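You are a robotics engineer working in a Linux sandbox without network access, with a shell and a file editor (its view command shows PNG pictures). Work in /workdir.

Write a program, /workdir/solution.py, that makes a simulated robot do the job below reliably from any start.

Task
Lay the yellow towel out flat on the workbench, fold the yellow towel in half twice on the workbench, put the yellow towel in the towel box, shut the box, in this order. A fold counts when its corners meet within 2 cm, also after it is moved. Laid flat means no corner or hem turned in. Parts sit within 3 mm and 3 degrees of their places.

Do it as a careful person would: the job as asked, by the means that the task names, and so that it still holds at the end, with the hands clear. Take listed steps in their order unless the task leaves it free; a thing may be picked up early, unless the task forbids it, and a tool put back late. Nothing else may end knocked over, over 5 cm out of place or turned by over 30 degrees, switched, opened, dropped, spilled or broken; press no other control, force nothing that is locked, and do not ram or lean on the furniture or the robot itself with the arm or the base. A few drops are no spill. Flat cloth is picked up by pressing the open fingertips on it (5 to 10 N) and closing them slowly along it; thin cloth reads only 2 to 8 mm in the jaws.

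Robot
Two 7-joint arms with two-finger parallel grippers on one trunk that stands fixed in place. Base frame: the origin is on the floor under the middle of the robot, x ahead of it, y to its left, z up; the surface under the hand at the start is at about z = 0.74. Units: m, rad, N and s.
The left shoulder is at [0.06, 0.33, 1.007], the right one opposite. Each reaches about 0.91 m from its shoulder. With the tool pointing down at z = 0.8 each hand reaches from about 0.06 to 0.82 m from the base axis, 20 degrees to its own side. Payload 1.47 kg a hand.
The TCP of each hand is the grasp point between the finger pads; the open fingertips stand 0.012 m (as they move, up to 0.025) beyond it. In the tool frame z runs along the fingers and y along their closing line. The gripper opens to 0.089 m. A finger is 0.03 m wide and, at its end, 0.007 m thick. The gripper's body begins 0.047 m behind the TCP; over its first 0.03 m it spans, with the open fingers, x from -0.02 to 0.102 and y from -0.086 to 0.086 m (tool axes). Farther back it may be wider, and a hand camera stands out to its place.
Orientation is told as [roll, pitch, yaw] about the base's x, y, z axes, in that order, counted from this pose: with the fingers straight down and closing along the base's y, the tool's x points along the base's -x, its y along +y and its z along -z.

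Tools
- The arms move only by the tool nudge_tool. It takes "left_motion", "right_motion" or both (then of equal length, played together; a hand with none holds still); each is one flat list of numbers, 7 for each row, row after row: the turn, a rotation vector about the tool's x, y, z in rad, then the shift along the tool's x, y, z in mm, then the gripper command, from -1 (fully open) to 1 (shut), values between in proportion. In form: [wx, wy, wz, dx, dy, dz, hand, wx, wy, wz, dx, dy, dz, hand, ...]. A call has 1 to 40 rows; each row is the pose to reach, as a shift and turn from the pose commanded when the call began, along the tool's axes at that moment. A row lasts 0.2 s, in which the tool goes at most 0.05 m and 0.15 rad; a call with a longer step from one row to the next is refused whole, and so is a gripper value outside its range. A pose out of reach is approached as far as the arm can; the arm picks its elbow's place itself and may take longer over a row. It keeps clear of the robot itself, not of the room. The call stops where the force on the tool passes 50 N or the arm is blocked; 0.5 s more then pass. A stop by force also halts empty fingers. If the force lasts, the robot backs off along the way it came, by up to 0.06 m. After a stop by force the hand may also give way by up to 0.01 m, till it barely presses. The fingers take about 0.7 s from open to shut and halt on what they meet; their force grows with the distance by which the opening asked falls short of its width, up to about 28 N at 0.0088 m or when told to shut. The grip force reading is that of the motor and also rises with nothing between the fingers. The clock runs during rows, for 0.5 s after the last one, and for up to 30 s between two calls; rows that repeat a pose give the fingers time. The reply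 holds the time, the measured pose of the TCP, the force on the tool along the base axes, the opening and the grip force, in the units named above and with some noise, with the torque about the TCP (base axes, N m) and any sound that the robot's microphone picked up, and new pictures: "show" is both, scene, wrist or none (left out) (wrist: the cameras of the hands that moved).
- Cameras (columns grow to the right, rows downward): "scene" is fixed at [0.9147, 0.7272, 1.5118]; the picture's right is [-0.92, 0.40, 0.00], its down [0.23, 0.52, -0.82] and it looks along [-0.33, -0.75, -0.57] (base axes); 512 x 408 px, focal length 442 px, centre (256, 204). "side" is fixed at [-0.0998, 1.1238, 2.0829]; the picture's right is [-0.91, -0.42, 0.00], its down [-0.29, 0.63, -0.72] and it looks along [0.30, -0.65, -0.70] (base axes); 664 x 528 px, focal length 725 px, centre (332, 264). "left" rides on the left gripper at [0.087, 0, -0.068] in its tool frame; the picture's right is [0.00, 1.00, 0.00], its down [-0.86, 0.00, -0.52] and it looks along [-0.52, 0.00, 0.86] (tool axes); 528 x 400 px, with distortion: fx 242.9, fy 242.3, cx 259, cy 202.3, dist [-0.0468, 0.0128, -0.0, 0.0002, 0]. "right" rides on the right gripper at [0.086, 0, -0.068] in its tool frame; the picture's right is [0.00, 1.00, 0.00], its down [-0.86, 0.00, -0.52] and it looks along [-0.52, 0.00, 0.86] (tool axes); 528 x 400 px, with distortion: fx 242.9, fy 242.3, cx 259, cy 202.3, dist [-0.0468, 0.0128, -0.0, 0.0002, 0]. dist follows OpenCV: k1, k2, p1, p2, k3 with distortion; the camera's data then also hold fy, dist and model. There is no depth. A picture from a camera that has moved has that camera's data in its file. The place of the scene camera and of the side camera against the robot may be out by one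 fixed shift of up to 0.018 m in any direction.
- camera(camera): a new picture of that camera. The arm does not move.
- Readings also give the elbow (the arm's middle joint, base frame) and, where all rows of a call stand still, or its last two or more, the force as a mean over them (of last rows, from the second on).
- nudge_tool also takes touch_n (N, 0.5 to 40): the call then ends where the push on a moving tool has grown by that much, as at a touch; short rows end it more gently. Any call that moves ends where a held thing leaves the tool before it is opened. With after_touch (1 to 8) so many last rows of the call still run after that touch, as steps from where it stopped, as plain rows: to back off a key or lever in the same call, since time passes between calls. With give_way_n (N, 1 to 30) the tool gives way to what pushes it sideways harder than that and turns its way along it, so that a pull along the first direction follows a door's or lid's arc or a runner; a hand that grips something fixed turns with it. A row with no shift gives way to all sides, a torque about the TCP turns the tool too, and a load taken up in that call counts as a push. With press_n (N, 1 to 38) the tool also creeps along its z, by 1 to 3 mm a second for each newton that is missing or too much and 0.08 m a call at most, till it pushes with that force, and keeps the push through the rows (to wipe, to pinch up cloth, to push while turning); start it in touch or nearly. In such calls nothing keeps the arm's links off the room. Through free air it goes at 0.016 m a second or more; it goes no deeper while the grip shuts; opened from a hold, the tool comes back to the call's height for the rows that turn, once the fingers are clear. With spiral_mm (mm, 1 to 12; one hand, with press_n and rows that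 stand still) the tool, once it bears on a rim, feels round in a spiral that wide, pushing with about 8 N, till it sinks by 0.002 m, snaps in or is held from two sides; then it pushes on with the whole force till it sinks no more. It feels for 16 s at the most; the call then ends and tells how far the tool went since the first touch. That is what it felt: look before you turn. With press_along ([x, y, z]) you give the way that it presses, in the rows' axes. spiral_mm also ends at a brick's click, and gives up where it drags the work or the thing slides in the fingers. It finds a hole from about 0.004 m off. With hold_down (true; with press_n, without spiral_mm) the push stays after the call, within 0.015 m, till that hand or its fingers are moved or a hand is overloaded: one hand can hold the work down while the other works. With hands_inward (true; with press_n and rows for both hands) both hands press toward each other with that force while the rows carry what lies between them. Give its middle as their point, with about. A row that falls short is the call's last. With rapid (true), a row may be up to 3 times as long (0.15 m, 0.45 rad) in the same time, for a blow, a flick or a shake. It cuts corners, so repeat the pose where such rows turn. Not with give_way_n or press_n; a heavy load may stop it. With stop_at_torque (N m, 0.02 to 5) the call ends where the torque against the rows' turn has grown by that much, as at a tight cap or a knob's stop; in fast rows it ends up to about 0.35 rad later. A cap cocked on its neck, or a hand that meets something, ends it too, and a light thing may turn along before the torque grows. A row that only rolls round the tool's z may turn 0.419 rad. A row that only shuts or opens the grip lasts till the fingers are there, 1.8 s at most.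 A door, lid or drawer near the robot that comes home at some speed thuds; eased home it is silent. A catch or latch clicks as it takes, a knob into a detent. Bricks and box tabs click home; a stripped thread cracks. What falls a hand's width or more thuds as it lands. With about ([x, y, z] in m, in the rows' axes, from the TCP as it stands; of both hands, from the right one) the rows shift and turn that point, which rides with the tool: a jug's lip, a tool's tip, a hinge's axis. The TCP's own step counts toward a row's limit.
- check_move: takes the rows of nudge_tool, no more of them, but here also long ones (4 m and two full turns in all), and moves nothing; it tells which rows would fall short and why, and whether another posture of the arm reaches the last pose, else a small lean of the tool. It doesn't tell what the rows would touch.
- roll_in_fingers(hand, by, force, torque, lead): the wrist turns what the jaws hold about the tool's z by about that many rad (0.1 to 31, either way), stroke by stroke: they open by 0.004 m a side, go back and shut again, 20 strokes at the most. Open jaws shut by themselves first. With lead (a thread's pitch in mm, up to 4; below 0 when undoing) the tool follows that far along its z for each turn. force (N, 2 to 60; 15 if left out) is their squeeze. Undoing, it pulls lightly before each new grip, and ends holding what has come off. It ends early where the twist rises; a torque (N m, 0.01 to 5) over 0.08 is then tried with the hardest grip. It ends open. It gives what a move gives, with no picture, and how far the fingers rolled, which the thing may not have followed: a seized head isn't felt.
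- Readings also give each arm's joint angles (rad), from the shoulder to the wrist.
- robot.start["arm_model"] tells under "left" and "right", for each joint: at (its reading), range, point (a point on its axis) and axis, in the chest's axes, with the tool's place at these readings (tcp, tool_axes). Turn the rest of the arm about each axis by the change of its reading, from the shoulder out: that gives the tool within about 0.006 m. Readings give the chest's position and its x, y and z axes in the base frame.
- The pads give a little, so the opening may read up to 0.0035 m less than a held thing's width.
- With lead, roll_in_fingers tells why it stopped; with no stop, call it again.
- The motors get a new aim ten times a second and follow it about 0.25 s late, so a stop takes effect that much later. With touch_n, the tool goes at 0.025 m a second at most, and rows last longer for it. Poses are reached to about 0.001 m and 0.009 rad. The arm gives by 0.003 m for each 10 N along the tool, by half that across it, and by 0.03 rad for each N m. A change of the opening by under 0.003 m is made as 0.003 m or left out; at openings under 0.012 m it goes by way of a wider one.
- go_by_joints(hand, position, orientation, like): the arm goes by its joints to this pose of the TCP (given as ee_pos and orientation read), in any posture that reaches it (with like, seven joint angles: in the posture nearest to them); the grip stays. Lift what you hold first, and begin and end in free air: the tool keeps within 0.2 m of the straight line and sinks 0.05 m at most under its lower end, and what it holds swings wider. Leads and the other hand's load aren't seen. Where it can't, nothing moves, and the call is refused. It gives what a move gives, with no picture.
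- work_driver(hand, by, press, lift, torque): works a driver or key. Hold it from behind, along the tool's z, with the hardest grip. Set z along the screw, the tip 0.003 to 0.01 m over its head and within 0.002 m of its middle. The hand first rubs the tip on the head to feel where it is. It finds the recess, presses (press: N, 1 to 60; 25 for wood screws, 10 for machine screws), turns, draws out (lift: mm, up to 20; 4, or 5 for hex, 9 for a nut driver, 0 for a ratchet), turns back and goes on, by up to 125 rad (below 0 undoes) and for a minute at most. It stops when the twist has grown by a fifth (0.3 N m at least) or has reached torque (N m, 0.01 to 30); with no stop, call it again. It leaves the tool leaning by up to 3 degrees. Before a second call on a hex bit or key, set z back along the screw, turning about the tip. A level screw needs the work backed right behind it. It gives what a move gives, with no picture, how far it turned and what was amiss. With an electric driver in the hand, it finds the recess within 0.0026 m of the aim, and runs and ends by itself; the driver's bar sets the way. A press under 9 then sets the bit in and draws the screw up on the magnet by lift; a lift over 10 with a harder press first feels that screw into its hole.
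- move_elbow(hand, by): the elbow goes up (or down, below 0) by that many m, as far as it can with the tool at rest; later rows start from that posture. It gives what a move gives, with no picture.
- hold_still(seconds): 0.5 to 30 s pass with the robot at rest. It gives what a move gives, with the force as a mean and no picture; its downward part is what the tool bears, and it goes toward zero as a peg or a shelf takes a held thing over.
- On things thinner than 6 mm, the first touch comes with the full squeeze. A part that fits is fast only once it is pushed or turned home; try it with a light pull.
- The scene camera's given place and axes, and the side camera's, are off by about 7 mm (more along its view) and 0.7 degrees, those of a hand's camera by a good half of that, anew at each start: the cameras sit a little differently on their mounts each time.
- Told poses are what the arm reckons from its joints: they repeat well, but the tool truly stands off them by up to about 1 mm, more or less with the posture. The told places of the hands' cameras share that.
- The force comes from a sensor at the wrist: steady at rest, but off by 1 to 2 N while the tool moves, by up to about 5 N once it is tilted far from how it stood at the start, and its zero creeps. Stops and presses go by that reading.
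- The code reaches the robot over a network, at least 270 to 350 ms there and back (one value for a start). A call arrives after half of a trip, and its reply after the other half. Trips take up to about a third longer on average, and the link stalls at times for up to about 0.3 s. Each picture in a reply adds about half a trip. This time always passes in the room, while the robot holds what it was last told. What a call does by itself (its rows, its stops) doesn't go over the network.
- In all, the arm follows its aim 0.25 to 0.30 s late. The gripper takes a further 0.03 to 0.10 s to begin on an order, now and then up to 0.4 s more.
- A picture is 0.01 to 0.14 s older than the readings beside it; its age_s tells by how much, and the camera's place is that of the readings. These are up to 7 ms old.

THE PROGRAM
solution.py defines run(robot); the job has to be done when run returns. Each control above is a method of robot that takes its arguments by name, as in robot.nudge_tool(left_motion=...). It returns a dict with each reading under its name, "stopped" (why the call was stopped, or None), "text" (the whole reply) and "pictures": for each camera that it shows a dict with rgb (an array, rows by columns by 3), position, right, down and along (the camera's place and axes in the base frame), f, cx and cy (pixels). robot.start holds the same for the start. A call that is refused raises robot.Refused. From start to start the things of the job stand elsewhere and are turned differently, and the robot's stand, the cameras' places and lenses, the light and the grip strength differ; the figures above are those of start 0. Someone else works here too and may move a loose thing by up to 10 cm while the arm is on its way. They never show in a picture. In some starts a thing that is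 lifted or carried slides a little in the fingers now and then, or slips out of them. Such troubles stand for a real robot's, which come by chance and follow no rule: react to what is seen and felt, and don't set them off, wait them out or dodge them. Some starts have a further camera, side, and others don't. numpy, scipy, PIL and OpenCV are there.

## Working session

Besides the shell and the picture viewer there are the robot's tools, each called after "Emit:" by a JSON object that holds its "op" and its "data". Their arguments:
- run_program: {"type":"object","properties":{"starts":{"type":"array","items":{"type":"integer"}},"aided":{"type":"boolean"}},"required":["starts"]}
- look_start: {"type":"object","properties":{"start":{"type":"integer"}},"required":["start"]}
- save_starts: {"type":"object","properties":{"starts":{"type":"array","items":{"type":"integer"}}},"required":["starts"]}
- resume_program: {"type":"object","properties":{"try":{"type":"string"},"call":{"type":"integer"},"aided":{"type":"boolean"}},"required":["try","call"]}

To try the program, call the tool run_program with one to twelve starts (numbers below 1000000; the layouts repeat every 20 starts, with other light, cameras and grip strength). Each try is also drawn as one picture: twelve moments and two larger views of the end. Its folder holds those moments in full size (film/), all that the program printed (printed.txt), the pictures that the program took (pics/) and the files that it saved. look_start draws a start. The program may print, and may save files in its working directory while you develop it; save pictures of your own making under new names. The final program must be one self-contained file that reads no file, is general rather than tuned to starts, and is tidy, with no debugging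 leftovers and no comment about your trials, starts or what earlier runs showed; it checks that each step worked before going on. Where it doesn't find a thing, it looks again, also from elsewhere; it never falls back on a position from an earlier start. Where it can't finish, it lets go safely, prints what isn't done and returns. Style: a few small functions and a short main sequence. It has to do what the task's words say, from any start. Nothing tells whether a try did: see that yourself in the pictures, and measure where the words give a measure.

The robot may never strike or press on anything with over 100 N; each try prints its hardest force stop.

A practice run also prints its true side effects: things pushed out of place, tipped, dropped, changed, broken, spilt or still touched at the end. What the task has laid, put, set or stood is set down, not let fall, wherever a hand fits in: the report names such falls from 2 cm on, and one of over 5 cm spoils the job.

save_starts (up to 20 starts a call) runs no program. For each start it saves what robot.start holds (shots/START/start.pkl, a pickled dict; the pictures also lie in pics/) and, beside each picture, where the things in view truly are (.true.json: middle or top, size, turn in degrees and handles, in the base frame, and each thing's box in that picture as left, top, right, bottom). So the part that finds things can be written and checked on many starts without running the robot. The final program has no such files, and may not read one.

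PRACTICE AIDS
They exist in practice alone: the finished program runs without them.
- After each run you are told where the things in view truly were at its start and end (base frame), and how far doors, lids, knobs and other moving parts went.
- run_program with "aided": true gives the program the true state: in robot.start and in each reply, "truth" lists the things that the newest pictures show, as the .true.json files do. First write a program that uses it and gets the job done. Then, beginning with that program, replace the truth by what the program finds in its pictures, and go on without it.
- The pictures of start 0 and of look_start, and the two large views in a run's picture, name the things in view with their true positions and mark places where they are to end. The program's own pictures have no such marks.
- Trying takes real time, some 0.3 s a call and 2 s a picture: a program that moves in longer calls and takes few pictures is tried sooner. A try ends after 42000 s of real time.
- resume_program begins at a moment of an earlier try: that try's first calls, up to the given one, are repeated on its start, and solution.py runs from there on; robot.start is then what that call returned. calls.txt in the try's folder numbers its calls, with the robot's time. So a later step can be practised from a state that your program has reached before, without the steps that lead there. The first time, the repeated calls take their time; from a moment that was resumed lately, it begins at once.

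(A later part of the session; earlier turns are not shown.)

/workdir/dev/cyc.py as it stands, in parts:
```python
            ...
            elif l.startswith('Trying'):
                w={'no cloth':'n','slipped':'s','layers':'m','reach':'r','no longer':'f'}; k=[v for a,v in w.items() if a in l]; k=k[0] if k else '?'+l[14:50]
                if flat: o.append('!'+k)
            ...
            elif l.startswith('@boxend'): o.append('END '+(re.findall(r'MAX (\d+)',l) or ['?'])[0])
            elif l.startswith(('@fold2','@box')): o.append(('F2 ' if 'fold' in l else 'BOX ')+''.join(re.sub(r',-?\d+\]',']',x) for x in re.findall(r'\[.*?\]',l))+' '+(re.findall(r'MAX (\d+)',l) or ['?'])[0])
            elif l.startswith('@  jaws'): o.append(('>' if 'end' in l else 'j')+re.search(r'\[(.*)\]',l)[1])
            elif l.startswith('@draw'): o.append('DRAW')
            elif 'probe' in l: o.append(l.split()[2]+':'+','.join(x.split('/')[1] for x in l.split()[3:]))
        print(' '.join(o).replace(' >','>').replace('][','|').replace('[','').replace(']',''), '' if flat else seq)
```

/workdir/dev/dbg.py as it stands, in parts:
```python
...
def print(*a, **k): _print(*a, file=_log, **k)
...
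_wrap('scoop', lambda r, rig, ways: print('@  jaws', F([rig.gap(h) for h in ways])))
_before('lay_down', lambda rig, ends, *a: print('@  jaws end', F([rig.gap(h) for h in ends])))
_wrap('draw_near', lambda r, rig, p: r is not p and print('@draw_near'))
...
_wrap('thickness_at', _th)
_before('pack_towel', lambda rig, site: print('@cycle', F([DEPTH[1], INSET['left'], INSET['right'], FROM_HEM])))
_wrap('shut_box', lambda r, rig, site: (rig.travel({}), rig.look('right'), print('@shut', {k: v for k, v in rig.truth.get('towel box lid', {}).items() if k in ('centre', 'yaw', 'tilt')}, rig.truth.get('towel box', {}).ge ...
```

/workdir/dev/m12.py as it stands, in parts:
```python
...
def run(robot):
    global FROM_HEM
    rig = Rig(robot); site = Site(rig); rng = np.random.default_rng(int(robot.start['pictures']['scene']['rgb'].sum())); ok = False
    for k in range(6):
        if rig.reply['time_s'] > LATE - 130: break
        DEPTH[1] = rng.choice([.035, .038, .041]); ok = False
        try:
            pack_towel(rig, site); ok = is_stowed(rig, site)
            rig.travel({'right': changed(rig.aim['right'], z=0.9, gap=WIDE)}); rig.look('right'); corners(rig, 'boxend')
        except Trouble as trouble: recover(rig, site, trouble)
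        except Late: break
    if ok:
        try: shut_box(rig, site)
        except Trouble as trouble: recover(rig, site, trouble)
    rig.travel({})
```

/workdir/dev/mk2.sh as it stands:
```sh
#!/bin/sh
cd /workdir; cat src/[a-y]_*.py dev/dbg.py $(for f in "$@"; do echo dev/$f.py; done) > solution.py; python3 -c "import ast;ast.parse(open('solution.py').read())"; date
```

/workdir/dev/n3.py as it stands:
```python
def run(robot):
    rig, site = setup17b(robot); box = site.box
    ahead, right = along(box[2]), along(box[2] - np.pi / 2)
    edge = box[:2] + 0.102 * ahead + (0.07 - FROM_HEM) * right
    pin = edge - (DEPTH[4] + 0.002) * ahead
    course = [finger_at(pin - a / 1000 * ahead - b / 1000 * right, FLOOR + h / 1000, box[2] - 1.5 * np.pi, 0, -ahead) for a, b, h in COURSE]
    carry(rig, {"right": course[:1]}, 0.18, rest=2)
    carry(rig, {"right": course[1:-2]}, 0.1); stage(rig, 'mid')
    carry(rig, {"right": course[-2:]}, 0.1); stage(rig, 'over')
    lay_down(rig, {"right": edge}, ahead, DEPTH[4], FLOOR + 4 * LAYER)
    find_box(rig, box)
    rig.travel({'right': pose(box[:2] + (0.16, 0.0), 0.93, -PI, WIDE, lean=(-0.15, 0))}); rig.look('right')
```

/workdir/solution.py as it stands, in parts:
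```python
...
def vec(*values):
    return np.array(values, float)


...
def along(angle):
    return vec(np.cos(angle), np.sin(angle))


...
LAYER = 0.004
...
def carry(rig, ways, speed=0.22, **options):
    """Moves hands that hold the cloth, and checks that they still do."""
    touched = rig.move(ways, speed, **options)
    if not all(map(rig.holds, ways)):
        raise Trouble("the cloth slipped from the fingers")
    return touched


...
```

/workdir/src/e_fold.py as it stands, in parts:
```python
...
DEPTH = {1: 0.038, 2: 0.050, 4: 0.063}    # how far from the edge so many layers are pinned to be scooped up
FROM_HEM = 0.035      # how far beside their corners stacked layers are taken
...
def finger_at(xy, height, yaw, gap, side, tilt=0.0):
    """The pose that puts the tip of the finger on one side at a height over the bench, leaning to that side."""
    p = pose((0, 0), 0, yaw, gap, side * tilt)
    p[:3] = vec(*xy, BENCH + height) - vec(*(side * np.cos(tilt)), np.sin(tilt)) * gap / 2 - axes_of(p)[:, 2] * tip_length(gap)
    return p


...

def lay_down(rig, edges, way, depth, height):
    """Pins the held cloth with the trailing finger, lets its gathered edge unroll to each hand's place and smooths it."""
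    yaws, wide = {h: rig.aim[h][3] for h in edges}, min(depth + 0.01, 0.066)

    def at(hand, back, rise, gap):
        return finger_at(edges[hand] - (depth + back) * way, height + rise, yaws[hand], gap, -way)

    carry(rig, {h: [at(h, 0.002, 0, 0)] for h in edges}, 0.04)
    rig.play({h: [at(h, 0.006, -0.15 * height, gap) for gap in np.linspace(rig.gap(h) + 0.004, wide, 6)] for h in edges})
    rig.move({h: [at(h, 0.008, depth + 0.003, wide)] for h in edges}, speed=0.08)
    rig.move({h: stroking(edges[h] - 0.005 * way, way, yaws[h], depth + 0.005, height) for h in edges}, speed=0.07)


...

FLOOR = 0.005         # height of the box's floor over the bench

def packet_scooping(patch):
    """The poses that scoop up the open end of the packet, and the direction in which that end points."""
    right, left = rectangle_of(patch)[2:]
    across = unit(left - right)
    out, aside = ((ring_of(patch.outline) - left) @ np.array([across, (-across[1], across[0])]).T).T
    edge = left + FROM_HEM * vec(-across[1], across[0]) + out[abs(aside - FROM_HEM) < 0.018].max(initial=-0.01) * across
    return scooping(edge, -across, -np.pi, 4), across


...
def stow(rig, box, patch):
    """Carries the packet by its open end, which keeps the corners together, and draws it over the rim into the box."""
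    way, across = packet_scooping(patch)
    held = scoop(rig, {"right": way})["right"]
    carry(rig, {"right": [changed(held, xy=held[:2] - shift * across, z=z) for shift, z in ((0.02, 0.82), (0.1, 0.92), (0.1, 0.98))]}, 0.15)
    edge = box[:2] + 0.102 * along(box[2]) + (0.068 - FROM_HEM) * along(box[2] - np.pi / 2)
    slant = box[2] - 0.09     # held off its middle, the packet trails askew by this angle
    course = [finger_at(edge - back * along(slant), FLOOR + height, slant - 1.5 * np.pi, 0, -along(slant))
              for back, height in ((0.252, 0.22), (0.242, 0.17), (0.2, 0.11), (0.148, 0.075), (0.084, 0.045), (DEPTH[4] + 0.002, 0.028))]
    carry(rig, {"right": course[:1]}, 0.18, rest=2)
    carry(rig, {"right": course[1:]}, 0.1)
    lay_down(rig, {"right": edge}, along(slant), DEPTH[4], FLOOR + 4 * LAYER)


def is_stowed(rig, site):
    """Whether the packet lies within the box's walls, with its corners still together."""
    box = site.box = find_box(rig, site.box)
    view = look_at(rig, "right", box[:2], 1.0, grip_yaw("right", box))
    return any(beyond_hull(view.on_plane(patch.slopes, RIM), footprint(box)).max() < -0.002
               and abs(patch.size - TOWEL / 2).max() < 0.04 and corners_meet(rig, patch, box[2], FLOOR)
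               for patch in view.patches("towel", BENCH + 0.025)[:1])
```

```bash
cd /workdir && python3 - <<'EOF'
s = open('src/e_fold.py').read()
s = s.replace('''def lay_down(rig, edges, way, depth, height):
    """Pins the held cloth with the trailing finger, lets its gathered edge unroll to each hand's place and smooths it."""''',
'''def lay_down(rig, edges, way, depth, height, loose=0.0):
    """Holds the cloth down with the trailing finger, lets its gathered edge unroll to each hand's place and smooths it."""''')
s = s.replace("(depth + back) * way, height + rise, yaws[hand]", "(depth + back) * way, height + loose + rise, yaws[hand]")
a = s.index('    edge = box[:2] + 0.102'); b = s.index('def is_stowed')
s = s[:a] + '''    ahead, right = along(box[2]), along(box[2] - np.pi / 2)
    pin = box[:2] + 0.04 * ahead + (0.068 - STOW_HEM) * right
    course = [finger_at(pin - back * (ahead + 0.7 * right), FLOOR + height, box[2] - 1.5 * np.pi, 0, -ahead)
              for back, height in ((0.187, 0.22), (0.177, 0.17), (0.137, 0.11), (0.087, 0.075), (0.024, 0.045), (0, 0.031))]
    carry(rig, {"right": course[:1]}, 0.18, rest=2)
    carry(rig, {"right": course[1:]}, 0.1)
    lay_down(rig, {"right": pin + (DEPTH[4] + 0.002) * ahead}, ahead, DEPTH[4], FLOOR + 4 * LAYER, loose=0.008)


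''' + s[b:]
s = s.replace('''"""Carries the packet by its open end, which keeps the corners together, and draws it over the rim into the box."""''',
 '''"""Carries the packet by its open end and draws it over the rim into the box, corners first, so that all else trails."""''')
s = s.replace('''    edge = left + FROM_HEM * vec(-across[1], across[0]) + out[abs(aside - FROM_HEM) < 0.018]''', '''    edge = left + STOW_HEM * vec(-across[1], across[0]) + out[abs(aside - STOW_HEM) < 0.018]''')
s = s.replace("FLOOR = 0.005 ", "STOW_HEM = 0.025\nFLOOR = 0.005 ")
open('src/e_fold.py', 'w').write(s)
d = open('dev/dbg.py').read().replace("INSET['right'], FROM_HEM]", "INSET['right'], STOW_HEM]"); open('dev/dbg.py', 'w').write(d)
m = open('dev/m12.py').read().replace("global FROM_HEM", "global STOW_HEM").replace("ok = False\n        try", "STOW_HEM = rng.choice([.022, .035]); ok = False\n        try"); open('dev/m12.py', 'w').write(m)
c = open('dev/cyc.py').read()
c = c.replace("""elif 'probe' in l: o.append(l.split()[2]+':'+','.join(x.split('/')[1] for x in l.split()[3:]))""",
"""elif 'probe' in l: o.append('p'+l.split()[3]+(f'({min(eval(l.split()[5]))})' if 'reach' in l else ''))
            elif l.startswith('@shut'): o.append('SHUT '+l[6:].replace("'",'').replace(' ',''))""")
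c = c.replace("""            elif l.startswith(('@fold2','@box')):""", """            elif l.startswith('@fold2') and any(x.startswith('F2') for x in o): o.append('~'+(re.findall(r'MAX (\\d+)',l) or ['?'])[0])
            elif l.startswith(('@fold2','@box')):""").replace("'no longer':'f'", "'no longer':'f','first fold':'W','left the tool':'s'")
open('dev/cyc.py', 'w').write(c)
EOF
dev/mk2.sh m12; grep -n "STOW_HEM" solution.py | head; cat dev/m12.py | tail -14
```

```text
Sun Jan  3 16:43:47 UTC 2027
913:STOW_HEM = 0.025
922:    edge = left + STOW_HEM * vec(-across[1], across[0]) + out[abs(aside - STOW_HEM) < 0.018].max(initial=-0.01) * across
943:    pin = box[:2] + 0.04 * ahead + (0.068 - STOW_HEM) * right
1208:_before('pack_towel', lambda rig, site: print('@cycle', F([DEPTH[1], INSET['left'], INSET['right'], STOW_HEM])))
1227:    global STOW_HEM
1231:        DEPTH[1] = rng.choice([.035, .038, .041]); STOW_HEM = rng.choice([.022, .035]); ok = False
    global STOW_HEM
    rig = Rig(robot); site = Site(rig); rng = np.random.default_rng(int(robot.start['pictures']['scene']['rgb'].sum())); ok = False
    for k in range(6):
        if rig.reply['time_s'] > LATE - 130: break
        DEPTH[1] = rng.choice([.035, .038, .041]); STOW_HEM = rng.choice([.022, .035]); ok = False
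        try:
            pack_towel(rig, site); ok = is_stowed(rig, site)
            rig.travel({'right': changed(rig.aim['right'], z=0.9, gap=WIDE)}); rig.look('right'); corners(rig, 'boxend')
        except Trouble as trouble: recover(rig, site, trouble)
        except Late: break
    if ok:
        try: shut_box(rig, site)
        except Trouble as trouble: recover(rig, site, trouble)
    rig.travel({})
```

Emit:
{"op": "run_program", "data": {"starts": [40,41,43,45,49,51,52,53,55,56,57,58], "aided": true}}

```text
start 40: the program crashed; ended at 271 s after 106 calls; force stops 0; side effects: blot towel is still touched; picture: runs/061_start40/film.png
truly, at the start (base frame, m): yellow towel middle [0.739, 0.195, 0.762], its own corners [[0.768, 0.141, 0.76], [0.842, 0.264, 0.796], [0.641, 0.281, 0.776], [0.644, 0.102, 0.747]], 32% lying open; workbench top [0.647, -0.245, 0.74], turned -90.0 degrees; towel box top [0.467, -0.585, 0.745], turned -90.0 degrees; towel box lid middle [0.425, 0.177, 0.757], turned -1.0 degrees
truly, at the end (base frame, m): yellow towel middle [0.461, -0.581, 0.765], its own corners [[0.507, -0.653, 0.82], [0.501, -0.645, 0.817], [0.513, -0.65, 0.775], [0.516, -0.648, 0.784]], 23% lying open; workbench top [0.647, -0.245, 0.74], turned -90.0 degrees; towel box top [0.467, -0.585, 0.745], turned -90.0 degrees; towel box lid middle [0.425, 0.177, 0.757], turned -1.0 degrees; towel box middle [0.467, -0.585, 0.767], turned -90.0 degrees
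Traceback (most recent call last):
  File "solution.py", line 1233, in run
    pack_towel(rig, site); ok = is_stowed(rig, site)
    ~~~~~~~~~~^^^^^^^^^^^
  File "solution.py", line 1155, in g
    before(*a, **k); return f(*a, **k)
                            ~^^^^^^^^^
  File "solution.py", line 1072, in pack_towel
    stow(rig, site.box, check_folded(rig, packet.middle, TOWEL / 2, 4))
    ~~~~^^^^^^^^^^^^^^^^^^^^^^^^^^^^^^^^^^^^^^^^^^^^^^^^^^^^^^^^^^^^^^^
  File "solution.py", line 1155, in g
    before(*a, **k); return f(*a, **k)
                            ~^^^^^^^^^
  File "solution.py", line 948, in stow
    lay_down(rig, {"right": pin + (DEPTH[4] + 0.002) * ahead}, ahead, DEPTH[4], FLOOR + 4 * LAYER, loose=0.008)
    ~~~~~~~~^^^^^^^^^^^^^^^^^^^^^^^^^^^^^^^^^^^^^^^^^^^^^^^^^^^^^^^^^^^^^^^^^^^^^^^^^^^^^^^^^^^^^^^^^^^^^^^^^^^
  File "solution.py", line 1155, in g
    before(*a, **k); return f(*a, **k)
    ~~~~~~^^^^^^^^^
TypeError: <lambda>() got an unexpected keyword argument 'loose'

start 41: the program crashed; ended at 261 s after 101 calls; force stops 0; side effects: blot towel is still touched; picture: runs/061_start41/film.png
truly, at the start (base frame, m): yellow towel middle [0.69, 0.242, 0.762], its own corners [[0.717, 0.187, 0.76], [0.795, 0.307, 0.796], [0.594, 0.331, 0.776], [0.592, 0.151, 0.747]], 33% lying open; workbench top [0.597, -0.195, 0.74], turned -90.0 degrees; towel box top [0.417, -0.535, 0.745], turned -90.0 degrees; towel box lid middle [0.366, 0.204, 0.757], turned 8.0 degrees; drip tray middle [0.69, 0.238, 0.754], turned -90.0 degrees; towel box middle [0.417, -0.535, 0.767], turned -90.0 degrees
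truly, at the end (base frame, m): yellow towel middle [0.411, -0.536, 0.764], its own corners [[0.455, -0.599, 0.817], [0.462, -0.596, 0.79], [0.457, -0.602, 0.798], [0.461, -0.602, 0.776]], 23% lying open; workbench top [0.597, -0.195, 0.74], turned -90.0 degrees; towel box top [0.417, -0.535, 0.745], turned -90.0 degrees; towel box lid middle [0.366, 0.204, 0.757], turned 8.0 degrees; towel box middle [0.417, -0.535, 0.767], turned -90.0 degrees
Traceback (most recent call last):
  File "solution.py", line 1233, in run
    pack_towel(rig, site); ok = is_stowed(rig, site)
    ~~~~~~~~~~^^^^^^^^^^^
  File "solution.py", line 1155, in g
    before(*a, **k); return f(*a, **k)
                            ~^^^^^^^^^
  File "solution.py", line 1072, in pack_towel
    stow(rig, site.box, check_folded(rig, packet.middle, TOWEL / 2, 4))
    ~~~~^^^^^^^^^^^^^^^^^^^^^^^^^^^^^^^^^^^^^^^^^^^^^^^^^^^^^^^^^^^^^^^
  File "solution.py", line 1155, in g
    before(*a, **k); return f(*a, **k)
                            ~^^^^^^^^^
  File "solution.py", line 948, in stow
    lay_down(rig, {"right": pin + (DEPTH[4] + 0.002) * ahead}, ahead, DEPTH[4], FLOOR + 4 * LAYER, loose=0.008)
    ~~~~~~~~^^^^^^^^^^^^^^^^^^^^^^^^^^^^^^^^^^^^^^^^^^^^^^^^^^^^^^^^^^^^^^^^^^^^^^^^^^^^^^^^^^^^^^^^^^^^^^^^^^^
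  File "solution.py", line 1155, in g
    before(*a, **k); return f(*a, **k)
    ~~~~~~^^^^^^^^^
TypeError: <lambda>() got an unexpected keyword argument 'loose'

start 43: the program crashed; ended at 281 s after 111 calls; force stops 0; side effects: blot towel is still touched; picture: runs/061_start43/film.png
truly, at the start (base frame, m): yellow towel middle [0.666, 0.242, 0.762], its own corners [[0.704, 0.194, 0.76], [0.755, 0.328, 0.796], [0.554, 0.309, 0.776], [0.589, 0.133, 0.747]], 32% lying open; workbench top [0.647, -0.195, 0.74], turned -90.0 degrees; towel box top [0.467, -0.535, 0.745], turned -90.0 degrees; towel box lid middle [0.397, 0.168, 0.757], turned 10.0 degrees; drip tray middle [0.667, 0.239, 0.754], turned -78.0 degrees; towel box middle [0.467, -0.535, 0.767], turned -90.0 degrees
truly, at the end (base frame, m): yellow towel middle [0.461, -0.533, 0.764], its own corners [[0.503, -0.597, 0.819], [0.511, -0.587, 0.821], [0.512, -0.586, 0.807], [0.526, -0.593, 0.773]], 23% lying open; workbench top [0.647, -0.195, 0.74], turned -90.0 degrees; towel box top [0.467, -0.535, 0.745], turned -90.0 degrees; towel box lid middle [0.396, 0.204, 0.757], turned 0.0 degrees; towel box middle [0.467, -0.535, 0.767], turned -90.0 degrees
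Traceback (most recent call last):
  File "solution.py", line 1233, in run
    pack_towel(rig, site); ok = is_stowed(rig, site)
    ~~~~~~~~~~^^^^^^^^^^^
  File "solution.py", line 1155, in g
    before(*a, **k); return f(*a, **k)
                            ~^^^^^^^^^
  File "solution.py", line 1072, in pack_towel
    stow(rig, site.box, check_folded(rig, packet.middle, TOWEL / 2, 4))
    ~~~~^^^^^^^^^^^^^^^^^^^^^^^^^^^^^^^^^^^^^^^^^^^^^^^^^^^^^^^^^^^^^^^
  File "solution.py", line 1155, in g
    before(*a, **k); return f(*a, **k)
                            ~^^^^^^^^^
  File "solution.py", line 948, in stow
    lay_down(rig, {"right": pin + (DEPTH[4] + 0.002) * ahead}, ahead, DEPTH[4], FLOOR + 4 * LAYER, loose=0.008)
    ~~~~~~~~^^^^^^^^^^^^^^^^^^^^^^^^^^^^^^^^^^^^^^^^^^^^^^^^^^^^^^^^^^^^^^^^^^^^^^^^^^^^^^^^^^^^^^^^^^^^^^^^^^^
  File "solution.py", line 1155, in g
    before(*a, **k); return f(*a, **k)
    ~~~~~~^^^^^^^^^
TypeError: <lambda>() got an unexpected keyword argument 'loose'

start 45: the program crashed; ended at 342 s after 136 calls; force stops 0; side effects: blot towel is still touched; picture: runs/061_start45/film.png
truly, at the start (base frame, m): yellow towel middle [0.726, 0.276, 0.762], its own corners [[0.768, 0.231, 0.76], [0.808, 0.369, 0.796], [0.609, 0.333, 0.776], [0.658, 0.161, 0.747]], 32% lying open; workbench top [0.647, -0.095, 0.74], turned -90.0 degrees; towel box top [0.467, -0.435, 0.745], turned -90.0 degrees; towel box lid middle [0.413, 0.275, 0.757], turned 170.0 degrees; towel box middle [0.467, -0.435, 0.767], turned -90.0 degrees
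truly, at the end (base frame, m): yellow towel middle [0.461, -0.432, 0.764], its own corners [[0.514, -0.5, 0.796], [0.5, -0.498, 0.816], [0.512, -0.497, 0.774], [0.511, -0.494, 0.783]], 23% lying open; workbench top [0.647, -0.095, 0.74], turned -90.0 degrees; towel box top [0.467, -0.435, 0.745], turned -90.0 degrees; towel box lid middle [0.411, 0.304, 0.757], turned 180.0 degrees; towel box middle [0.467, -0.435, 0.767], turned -90.0 degrees
Traceback (most recent call last):
  File "solution.py", line 1233, in run
    pack_towel(rig, site); ok = is_stowed(rig, site)
    ~~~~~~~~~~^^^^^^^^^^^
  File "solution.py", line 1155, in g
    before(*a, **k); return f(*a, **k)
                            ~^^^^^^^^^
  File "solution.py", line 1072, in pack_towel
    stow(rig, site.box, check_folded(rig, packet.middle, TOWEL / 2, 4))
    ~~~~^^^^^^^^^^^^^^^^^^^^^^^^^^^^^^^^^^^^^^^^^^^^^^^^^^^^^^^^^^^^^^^
  File "solution.py", line 1155, in g
    before(*a, **k); return f(*a, **k)
                            ~^^^^^^^^^
  File "solution.py", line 948, in stow
    lay_down(rig, {"right": pin + (DEPTH[4] + 0.002) * ahead}, ahead, DEPTH[4], FLOOR + 4 * LAYER, loose=0.008)
    ~~~~~~~~^^^^^^^^^^^^^^^^^^^^^^^^^^^^^^^^^^^^^^^^^^^^^^^^^^^^^^^^^^^^^^^^^^^^^^^^^^^^^^^^^^^^^^^^^^^^^^^^^^^
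  File "solution.py", line 1155, in g
    before(*a, **k); return f(*a, **k)
    ~~~~~~^^^^^^^^^
TypeError: <lambda>() got an unexpected keyword argument 'loose'

start 49: the program crashed; ended at 786 s after 280 calls; force stops 0; side effects: blot towel is still touched; picture: runs/061_start49/film.png
truly, at the start (base frame, m): yellow towel middle [0.571, 0.186, 0.762], its own corners [[0.602, 0.134, 0.76], [0.67, 0.261, 0.796], [0.468, 0.267, 0.776], [0.481, 0.088, 0.747]], 33% lying open; workbench top [0.597, -0.195, 0.74], turned -90.0 degrees; towel box top [0.417, -0.535, 0.745], turned -90.0 degrees; towel box lid middle [0.344, 0.198, 0.757], turned 0.0 degrees; drip tray middle [0.571, 0.183, 0.754], turned -86.0 degrees; towel box middle [0.417, -0.535, 0.767], turned -90.0 degrees
truly, at the end (base frame, m): yellow towel middle [0.407, -0.538, 0.764], its own corners [[0.463, -0.594, 0.773], [0.461, -0.596, 0.785], [0.461, -0.6, 0.796], [0.454, -0.592, 0.824]], 22% lying open; workbench top [0.597, -0.195, 0.74], turned -90.0 degrees; towel box top [0.417, -0.535, 0.745], turned -90.0 degrees; towel box lid middle [0.344, 0.198, 0.757], turned 0.0 degrees; towel box middle [0.417, -0.535, 0.767], turned -90.0 degrees
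Traceback (most recent call last):
  File "solution.py", line 1233, in run
    pack_towel(rig, site); ok = is_stowed(rig, site)
    ~~~~~~~~~~^^^^^^^^^^^
  File "solution.py", line 1155, in g
    before(*a, **k); return f(*a, **k)
                            ~^^^^^^^^^
  File "solution.py", line 1072, in pack_towel
    stow(rig, site.box, check_folded(rig, packet.middle, TOWEL / 2, 4))
    ~~~~^^^^^^^^^^^^^^^^^^^^^^^^^^^^^^^^^^^^^^^^^^^^^^^^^^^^^^^^^^^^^^^
  File "solution.py", line 1155, in g
    before(*a, **k); return f(*a, **k)
                            ~^^^^^^^^^
  File "solution.py", line 948, in stow
    lay_down(rig, {"right": pin + (DEPTH[4] + 0.002) * ahead}, ahead, DEPTH[4], FLOOR + 4 * LAYER, loose=0.008)
    ~~~~~~~~^^^^^^^^^^^^^^^^^^^^^^^^^^^^^^^^^^^^^^^^^^^^^^^^^^^^^^^^^^^^^^^^^^^^^^^^^^^^^^^^^^^^^^^^^^^^^^^^^^^
  File "solution.py", line 1155, in g
    before(*a, **k); return f(*a, **k)
    ~~~~~~^^^^^^^^^
TypeError: <lambda>() got an unexpected keyword argument 'loose'

start 51: the program crashed; ended at 408 s after 161 calls; force stops 0; side effects: blot towel is still touched; picture: runs/061_start51/film.png
truly, at the start (base frame, m): yellow towel middle [0.607, 0.361, 0.762], its own corners [[0.636, 0.307, 0.76], [0.709, 0.431, 0.796], [0.507, 0.446, 0.776], [0.513, 0.266, 0.747]], 32% lying open; workbench top [0.597, -0.095, 0.74], turned -90.0 degrees; towel box top [0.417, -0.435, 0.745], turned -90.0 degrees; towel box lid middle [0.339, 0.215, 0.757], turned 167.0 degrees; drip tray middle [0.607, 0.358, 0.754], turned -88.0 degrees; towel box middle [0.417, -0.435, 0.767], turned -90.0 degrees
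truly, at the end (base frame, m): yellow towel middle [0.411, -0.436, 0.763], its own corners [[0.467, -0.494, 0.772], [0.46, -0.496, 0.795], [0.458, -0.489, 0.809], [0.455, -0.496, 0.82]], 23% lying open; workbench top [0.597, -0.095, 0.74], turned -90.0 degrees; towel box top [0.417, -0.435, 0.745], turned -90.0 degrees; towel box lid middle [0.34, 0.305, 0.757], turned 179.0 degrees; towel box middle [0.417, -0.435, 0.767], turned -90.0 degrees; drip tray middle [0.607, 0.358, 0.754], turned -88.0 degrees
Traceback (most recent call last):
  File "solution.py", line 1233, in run
    pack_towel(rig, site); ok = is_stowed(rig, site)
    ~~~~~~~~~~^^^^^^^^^^^
  File "solution.py", line 1155, in g
    before(*a, **k); return f(*a, **k)
                            ~^^^^^^^^^
  File "solution.py", line 1072, in pack_towel
    stow(rig, site.box, check_folded(rig, packet.middle, TOWEL / 2, 4))
    ~~~~^^^^^^^^^^^^^^^^^^^^^^^^^^^^^^^^^^^^^^^^^^^^^^^^^^^^^^^^^^^^^^^
  File "solution.py", line 1155, in g
    before(*a, **k); return f(*a, **k)
                            ~^^^^^^^^^
  File "solution.py", line 948, in stow
    lay_down(rig, {"right": pin + (DEPTH[4] + 0.002) * ahead}, ahead, DEPTH[4], FLOOR + 4 * LAYER, loose=0.008)
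    ~~~~~~~~^^^^^^^^^^^^^^^^^^^^^^^^^^^^^^^^^^^^^^^^^^^^^^^^^^^^^^^^^^^^^^^^^^^^^^^^^^^^^^^^^^^^^^^^^^^^^^^^^^^
  File "solution.py", line 1155, in g
    before(*a, **k); return f(*a, **k)
    ~~~~~~^^^^^^^^^
TypeError: <lambda>() got an unexpected keyword argument 'loose'

start 52: the program crashed; ended at 412 s after 160 calls; force stops 0; side effects: blot towel is still touched; picture: runs/061_start52/film.png
truly, at the start (base frame, m): yellow towel middle [0.738, 0.248, 0.762], its own corners [[0.79, 0.215, 0.76], [0.793, 0.359, 0.796], [0.61, 0.273, 0.776], [0.703, 0.119, 0.747]], 33% lying open; workbench top [0.697, -0.145, 0.74], turned -90.0 degrees; towel box top [0.517, -0.485, 0.745], turned -90.0 degrees; towel box lid middle [0.471, 0.198, 0.757], turned -7.0 degrees; towel box middle [0.517, -0.485, 0.767], turned -90.0 degrees; drip tray middle [0.74, 0.245, 0.754], turned -59.0 degrees
truly, at the end (base frame, m): yellow towel middle [0.508, -0.484, 0.765], its own corners [[0.561, -0.552, 0.8], [0.561, -0.552, 0.773], [0.551, -0.552, 0.807], [0.562, -0.55, 0.809]], 23% lying open; workbench top [0.697, -0.145, 0.74], turned -90.0 degrees; towel box top [0.517, -0.485, 0.745], turned -90.0 degrees; towel box lid middle [0.471, 0.253, 0.757], turned 0.0 degrees; towel box middle [0.517, -0.485, 0.767], turned -90.0 degrees
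Traceback (most recent call last):
  File "solution.py", line 1233, in run
    pack_towel(rig, site); ok = is_stowed(rig, site)
    ~~~~~~~~~~^^^^^^^^^^^
  File "solution.py", line 1155, in g
    before(*a, **k); return f(*a, **k)
                            ~^^^^^^^^^
  File "solution.py", line 1072, in pack_towel
    stow(rig, site.box, check_folded(rig, packet.middle, TOWEL / 2, 4))
    ~~~~^^^^^^^^^^^^^^^^^^^^^^^^^^^^^^^^^^^^^^^^^^^^^^^^^^^^^^^^^^^^^^^
  File "solution.py", line 1155, in g
    before(*a, **k); return f(*a, **k)
                            ~^^^^^^^^^
  File "solution.py", line 948, in stow
    lay_down(rig, {"right": pin + (DEPTH[4] + 0.002) * ahead}, ahead, DEPTH[4], FLOOR + 4 * LAYER, loose=0.008)
    ~~~~~~~~^^^^^^^^^^^^^^^^^^^^^^^^^^^^^^^^^^^^^^^^^^^^^^^^^^^^^^^^^^^^^^^^^^^^^^^^^^^^^^^^^^^^^^^^^^^^^^^^^^^
  File "solution.py", line 1155, in g
    before(*a, **k); return f(*a, **k)
    ~~~~~~^^^^^^^^^
TypeError: <lambda>() got an unexpected keyword argument 'loose'

start 53: the program crashed; ended at 643 s after 238 calls; force stops 0; side effects: blot towel is still touched; picture: runs/061_start53/film.png
truly, at the start (base frame, m): yellow towel middle [0.692, 0.226, 0.762], its own corners [[0.713, 0.169, 0.76], [0.803, 0.28, 0.796], [0.606, 0.324, 0.776], [0.585, 0.146, 0.747]], 33% lying open; workbench top [0.597, -0.195, 0.74], turned -90.0 degrees; towel box top [0.417, -0.535, 0.745], turned -90.0 degrees; towel box lid middle [0.346, 0.171, 0.757], turned 175.0 degrees; drip tray middle [0.692, 0.223, 0.754], turned -96.0 degrees; towel box middle [0.417, -0.535, 0.767], turned -90.0 degrees
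truly, at the end (base frame, m): yellow towel middle [0.41, -0.533, 0.764], its own corners [[0.463, -0.591, 0.789], [0.462, -0.602, 0.775], [0.454, -0.595, 0.813], [0.462, -0.595, 0.8]], 24% lying open; workbench top [0.597, -0.195, 0.74], turned -90.0 degrees; towel box top [0.417, -0.535, 0.745], turned -90.0 degrees; towel box lid middle [0.35, 0.187, 0.757], turned 174.0 degrees; towel box middle [0.417, -0.535, 0.767], turned -90.0 degrees
Traceback (most recent call last):
  File "solution.py", line 1233, in run
    pack_towel(rig, site); ok = is_stowed(rig, site)
    ~~~~~~~~~~^^^^^^^^^^^
  File "solution.py", line 1155, in g
    before(*a, **k); return f(*a, **k)
                            ~^^^^^^^^^
  File "solution.py", line 1072, in pack_towel
    stow(rig, site.box, check_folded(rig, packet.middle, TOWEL / 2, 4))
    ~~~~^^^^^^^^^^^^^^^^^^^^^^^^^^^^^^^^^^^^^^^^^^^^^^^^^^^^^^^^^^^^^^^
  File "solution.py", line 1155, in g
    before(*a, **k); return f(*a, **k)
                            ~^^^^^^^^^
  File "solution.py", line 948, in stow
    lay_down(rig, {"right": pin + (DEPTH[4] + 0.002) * ahead}, ahead, DEPTH[4], FLOOR + 4 * LAYER, loose=0.008)
    ~~~~~~~~^^^^^^^^^^^^^^^^^^^^^^^^^^^^^^^^^^^^^^^^^^^^^^^^^^^^^^^^^^^^^^^^^^^^^^^^^^^^^^^^^^^^^^^^^^^^^^^^^^^
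  File "solution.py", line 1155, in g
    before(*a, **k); return f(*a, **k)
    ~~~~~~^^^^^^^^^
TypeError: <lambda>() got an unexpected keyword argument 'loose'

start 55: the program crashed; ended at 500 s after 184 calls; force stops 0; side effects: blot towel is still touched; picture: runs/061_start55/film.png
truly, at the start (base frame, m): yellow towel middle [0.669, 0.32, 0.762], its own corners [[0.697, 0.266, 0.76], [0.773, 0.388, 0.796], [0.572, 0.408, 0.776], [0.573, 0.228, 0.747]], 32% lying open; workbench top [0.697, -0.145, 0.74], turned -90.0 degrees; towel box top [0.517, -0.485, 0.745], turned -90.0 degrees; towel box lid middle [0.423, 0.242, 0.757], turned -7.0 degrees; drip tray middle [0.669, 0.317, 0.754], turned -89.0 degrees; towel box middle [0.517, -0.485, 0.767], turned -90.0 degrees
truly, at the end (base frame, m): yellow towel middle [0.508, -0.477, 0.766], its own corners [[0.556, -0.558, 0.804], [0.553, -0.533, 0.821], [0.559, -0.54, 0.804], [0.561, -0.542, 0.776]], 24% lying open; workbench top [0.697, -0.145, 0.74], turned -90.0 degrees; towel box top [0.517, -0.485, 0.745], turned -90.0 degrees; towel box lid middle [0.425, 0.247, 0.757], turned 1.0 degrees; towel box middle [0.517, -0.485, 0.767], turned -90.0 degrees
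Traceback (most recent call last):
  File "solution.py", line 1233, in run
    pack_towel(rig, site); ok = is_stowed(rig, site)
    ~~~~~~~~~~^^^^^^^^^^^
  File "solution.py", line 1155, in g
    before(*a, **k); return f(*a, **k)
                            ~^^^^^^^^^
  File "solution.py", line 1072, in pack_towel
    stow(rig, site.box, check_folded(rig, packet.middle, TOWEL / 2, 4))
    ~~~~^^^^^^^^^^^^^^^^^^^^^^^^^^^^^^^^^^^^^^^^^^^^^^^^^^^^^^^^^^^^^^^
  File "solution.py", line 1155, in g
    before(*a, **k); return f(*a, **k)
                            ~^^^^^^^^^
  File "solution.py", line 948, in stow
    lay_down(rig, {"right": pin + (DEPTH[4] + 0.002) * ahead}, ahead, DEPTH[4], FLOOR + 4 * LAYER, loose=0.008)
    ~~~~~~~~^^^^^^^^^^^^^^^^^^^^^^^^^^^^^^^^^^^^^^^^^^^^^^^^^^^^^^^^^^^^^^^^^^^^^^^^^^^^^^^^^^^^^^^^^^^^^^^^^^^
  File "solution.py", line 1155, in g
    before(*a, **k); return f(*a, **k)
    ~~~~~~^^^^^^^^^
TypeError: <lambda>() got an unexpected keyword argument 'loose'

start 56: the program crashed; ended at 20 s after 12 calls; force stops 0; side effects: none; picture: runs/061_start56/film.png
truly, at the start (base frame, m): yellow towel middle [0.716, 0.22, 0.762], its own corners [[0.749, 0.169, 0.76], [0.811, 0.298, 0.796], [0.609, 0.296, 0.776], [0.63, 0.117, 0.747]], 32% lying open; workbench top [0.597, -0.195, 0.74], turned -90.0 degrees; towel box top [0.417, -0.535, 0.745], turned -90.0 degrees; towel box lid middle [0.37, 0.198, 0.757], turned 2.0 degrees; drip tray middle [0.716, 0.217, 0.754], turned -83.0 degrees; towel box middle [0.417, -0.535, 0.767], turned -90.0 degrees
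truly, at the end (base frame, m): yellow towel middle [0.716, 0.22, 0.762], its own corners [[0.749, 0.169, 0.76], [0.811, 0.298, 0.796], [0.609, 0.296, 0.776], [0.63, 0.117, 0.747]], 32% lying open; workbench top [0.597, -0.195, 0.74], turned -90.0 degrees; towel box top [0.417, -0.535, 0.745], turned -90.0 degrees; towel box lid middle [0.37, 0.198, 0.757], turned 2.0 degrees; towel box middle [0.417, -0.535, 0.767], turned -90.0 degrees
Traceback (most recent call last):
  File "solution.py", line 119, in call
    self.reply = getattr(self.robot, control)(**arguments)
                 ~~~~~~~~~~~~~~~~~~~~~~~~~~~~^^^^^^^^^^^^^
Refused: it found no way there; nothing moved

During handling of the above exception, another exception occurred:

Traceback (most recent call last):
  File "solution.py", line 1228, in run
    rig = Rig(robot); site = Site(rig); rng = np.random.default_rng(int(robot.start['pictures']['scene']['rgb'].sum())); ok = False
                             ~~~~^^^^^
  File "solution.py", line 560, in __init__
    self.find_edge(look_at(rig, "right", self.box[:2] + (0, 0.3)))
                   ~~~~~~~^^^^^^^^^^^^^^^^^^^^^^^^^^^^^^^^^^^^^^^
  File "solution.py", line 482, in look_at
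    rig.travel({hand: pose(xy - 0.05 * along(yaw), height, yaw, WIDE)})
    ~~~~~~~~~~^^^^^^^^^^^^^^^^^^^^^^^^^^^^^^^^^^^^^^^^^^^^^^^^^^^^^^^^^
  File "solution.py", line 203, in travel
    self.swing(hand, self.aim[hand])
    ~~~~~~~~~~^^^^^^^^^^^^^^^^^^^^^^
  File "solution.py", line 1127, in swing
    print('   swing', hand, goal); _Rig.swing(s, hand, goal); s.say('swung', [hand])
                                   ~~~~~~~~~~^^^^^^^^^^^^^^^
  File "solution.py", line 218, in swing
    self.call("go_by_joints", hand=hand, position=real[:3].tolist(), orientation=angles.tolist(), like=EASY_POSTURE)
    ~~~~~~~~~^^^^^^^^^^^^^^^^^^^^^^^^^^^^^^^^^^^^^^^^^^^^^^^^^^^^^^^^^^^^^^^^^^^^^^^^^^^^^^^^^^^^^^^^^^^^^^^^^^^^^^^
  File "solution.py", line 121, in call
    raise Trouble(str(refusal))
<run_path>.Trouble: it found no way there; nothing moved

start 57: the program crashed; ended at 325 s after 122 calls; force stops 0; side effects: blot towel is still touched; picture: runs/061_start57/film.png
truly, at the start (base frame, m): yellow towel middle [0.717, 0.131, 0.762], its own corners [[0.72, 0.07, 0.76], [0.839, 0.151, 0.796], [0.663, 0.25, 0.776], [0.591, 0.086, 0.747]], 33% lying open; workbench top [0.647, -0.295, 0.74], turned -90.0 degrees; towel box top [0.467, -0.635, 0.745], turned -90.0 degrees; towel box lid middle [0.422, 0.105, 0.757], turned -2.0 degrees; drip tray middle [0.716, 0.128, 0.754], turned -113.0 degrees; towel box middle [0.467, -0.635, 0.767], turned -90.0 degrees
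truly, at the end (base frame, m): yellow towel middle [0.463, -0.634, 0.765], its own corners [[0.503, -0.7, 0.814], [0.51, -0.698, 0.819], [0.511, -0.693, 0.806], [0.512, -0.703, 0.774]], 21% lying open; workbench top [0.647, -0.295, 0.74], turned -90.0 degrees; towel box top [0.467, -0.635, 0.745], turned -90.0 degrees; towel box lid middle [0.422, 0.105, 0.757], turned -2.0 degrees; towel box middle [0.467, -0.635, 0.767], turned -90.0 degrees
Traceback (most recent call last):
  File "solution.py", line 1233, in run
    pack_towel(rig, site); ok = is_stowed(rig, site)
    ~~~~~~~~~~^^^^^^^^^^^
  File "solution.py", line 1155, in g
    before(*a, **k); return f(*a, **k)
                            ~^^^^^^^^^
  File "solution.py", line 1072, in pack_towel
    stow(rig, site.box, check_folded(rig, packet.middle, TOWEL / 2, 4))
    ~~~~^^^^^^^^^^^^^^^^^^^^^^^^^^^^^^^^^^^^^^^^^^^^^^^^^^^^^^^^^^^^^^^
  File "solution.py", line 1155, in g
    before(*a, **k); return f(*a, **k)
                            ~^^^^^^^^^
  File "solution.py", line 948, in stow
    lay_down(rig, {"right": pin + (DEPTH[4] + 0.002) * ahead}, ahead, DEPTH[4], FLOOR + 4 * LAYER, loose=0.008)
    ~~~~~~~~^^^^^^^^^^^^^^^^^^^^^^^^^^^^^^^^^^^^^^^^^^^^^^^^^^^^^^^^^^^^^^^^^^^^^^^^^^^^^^^^^^^^^^^^^^^^^^^^^^^
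  File "solution.py", line 1155, in g
    before(*a, **k); return f(*a, **k)
    ~~~~~~^^^^^^^^^
TypeError: <lambda>() got an unexpected keyword argument 'loose'

start 58: the program crashed; ended at 666 s after 242 calls; force stops 0; side effects: blot towel is still touched; picture: runs/061_start58/film.png
truly, at the start (base frame, m): yellow towel middle [0.695, 0.134, 0.762], its own corners [[0.699, 0.074, 0.76], [0.817, 0.156, 0.796], [0.639, 0.253, 0.776], [0.57, 0.087, 0.747]], 32% lying open; workbench top [0.647, -0.245, 0.74], turned -90.0 degrees; towel box top [0.467, -0.585, 0.745], turned -90.0 degrees; towel box lid middle [0.415, 0.118, 0.757], turned 3.0 degrees; drip tray middle [0.694, 0.131, 0.754], turned -112.0 degrees; towel box middle [0.467, -0.585, 0.767], turned -90.0 degrees
truly, at the end (base frame, m): yellow towel middle [0.463, -0.579, 0.766], its own corners [[0.511, -0.652, 0.813], [0.505, -0.643, 0.823], [0.512, -0.652, 0.775], [0.513, -0.652, 0.784]], 22% lying open; workbench top [0.647, -0.245, 0.74], turned -90.0 degrees; towel box top [0.467, -0.585, 0.745], turned -90.0 degrees; towel box lid middle [0.414, 0.156, 0.757], turned 0.0 degrees; towel box middle [0.467, -0.585, 0.767], turned -90.0 degrees
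Traceback (most recent call last):
  File "solution.py", line 1233, in run
    pack_towel(rig, site); ok = is_stowed(rig, site)
    ~~~~~~~~~~^^^^^^^^^^^
  File "solution.py", line 1155, in g
    before(*a, **k); return f(*a, **k)
                            ~^^^^^^^^^
  File "solution.py", line 1072, in pack_towel
    stow(rig, site.box, check_folded(rig, packet.middle, TOWEL / 2, 4))
    ~~~~^^^^^^^^^^^^^^^^^^^^^^^^^^^^^^^^^^^^^^^^^^^^^^^^^^^^^^^^^^^^^^^
  File "solution.py", line 1155, in g
    before(*a, **k); return f(*a, **k)
                            ~^^^^^^^^^
  File "solution.py", line 948, in stow
    lay_down(rig, {"right": pin + (DEPTH[4] + 0.002) * ahead}, ahead, DEPTH[4], FLOOR + 4 * LAYER, loose=0.008)
    ~~~~~~~~^^^^^^^^^^^^^^^^^^^^^^^^^^^^^^^^^^^^^^^^^^^^^^^^^^^^^^^^^^^^^^^^^^^^^^^^^^^^^^^^^^^^^^^^^^^^^^^^^^^
  File "solution.py", line 1155, in g
    before(*a, **k); return f(*a, **k)
    ~~~~~~^^^^^^^^^
TypeError: <lambda>() got an unexpected keyword argument 'loose'
```

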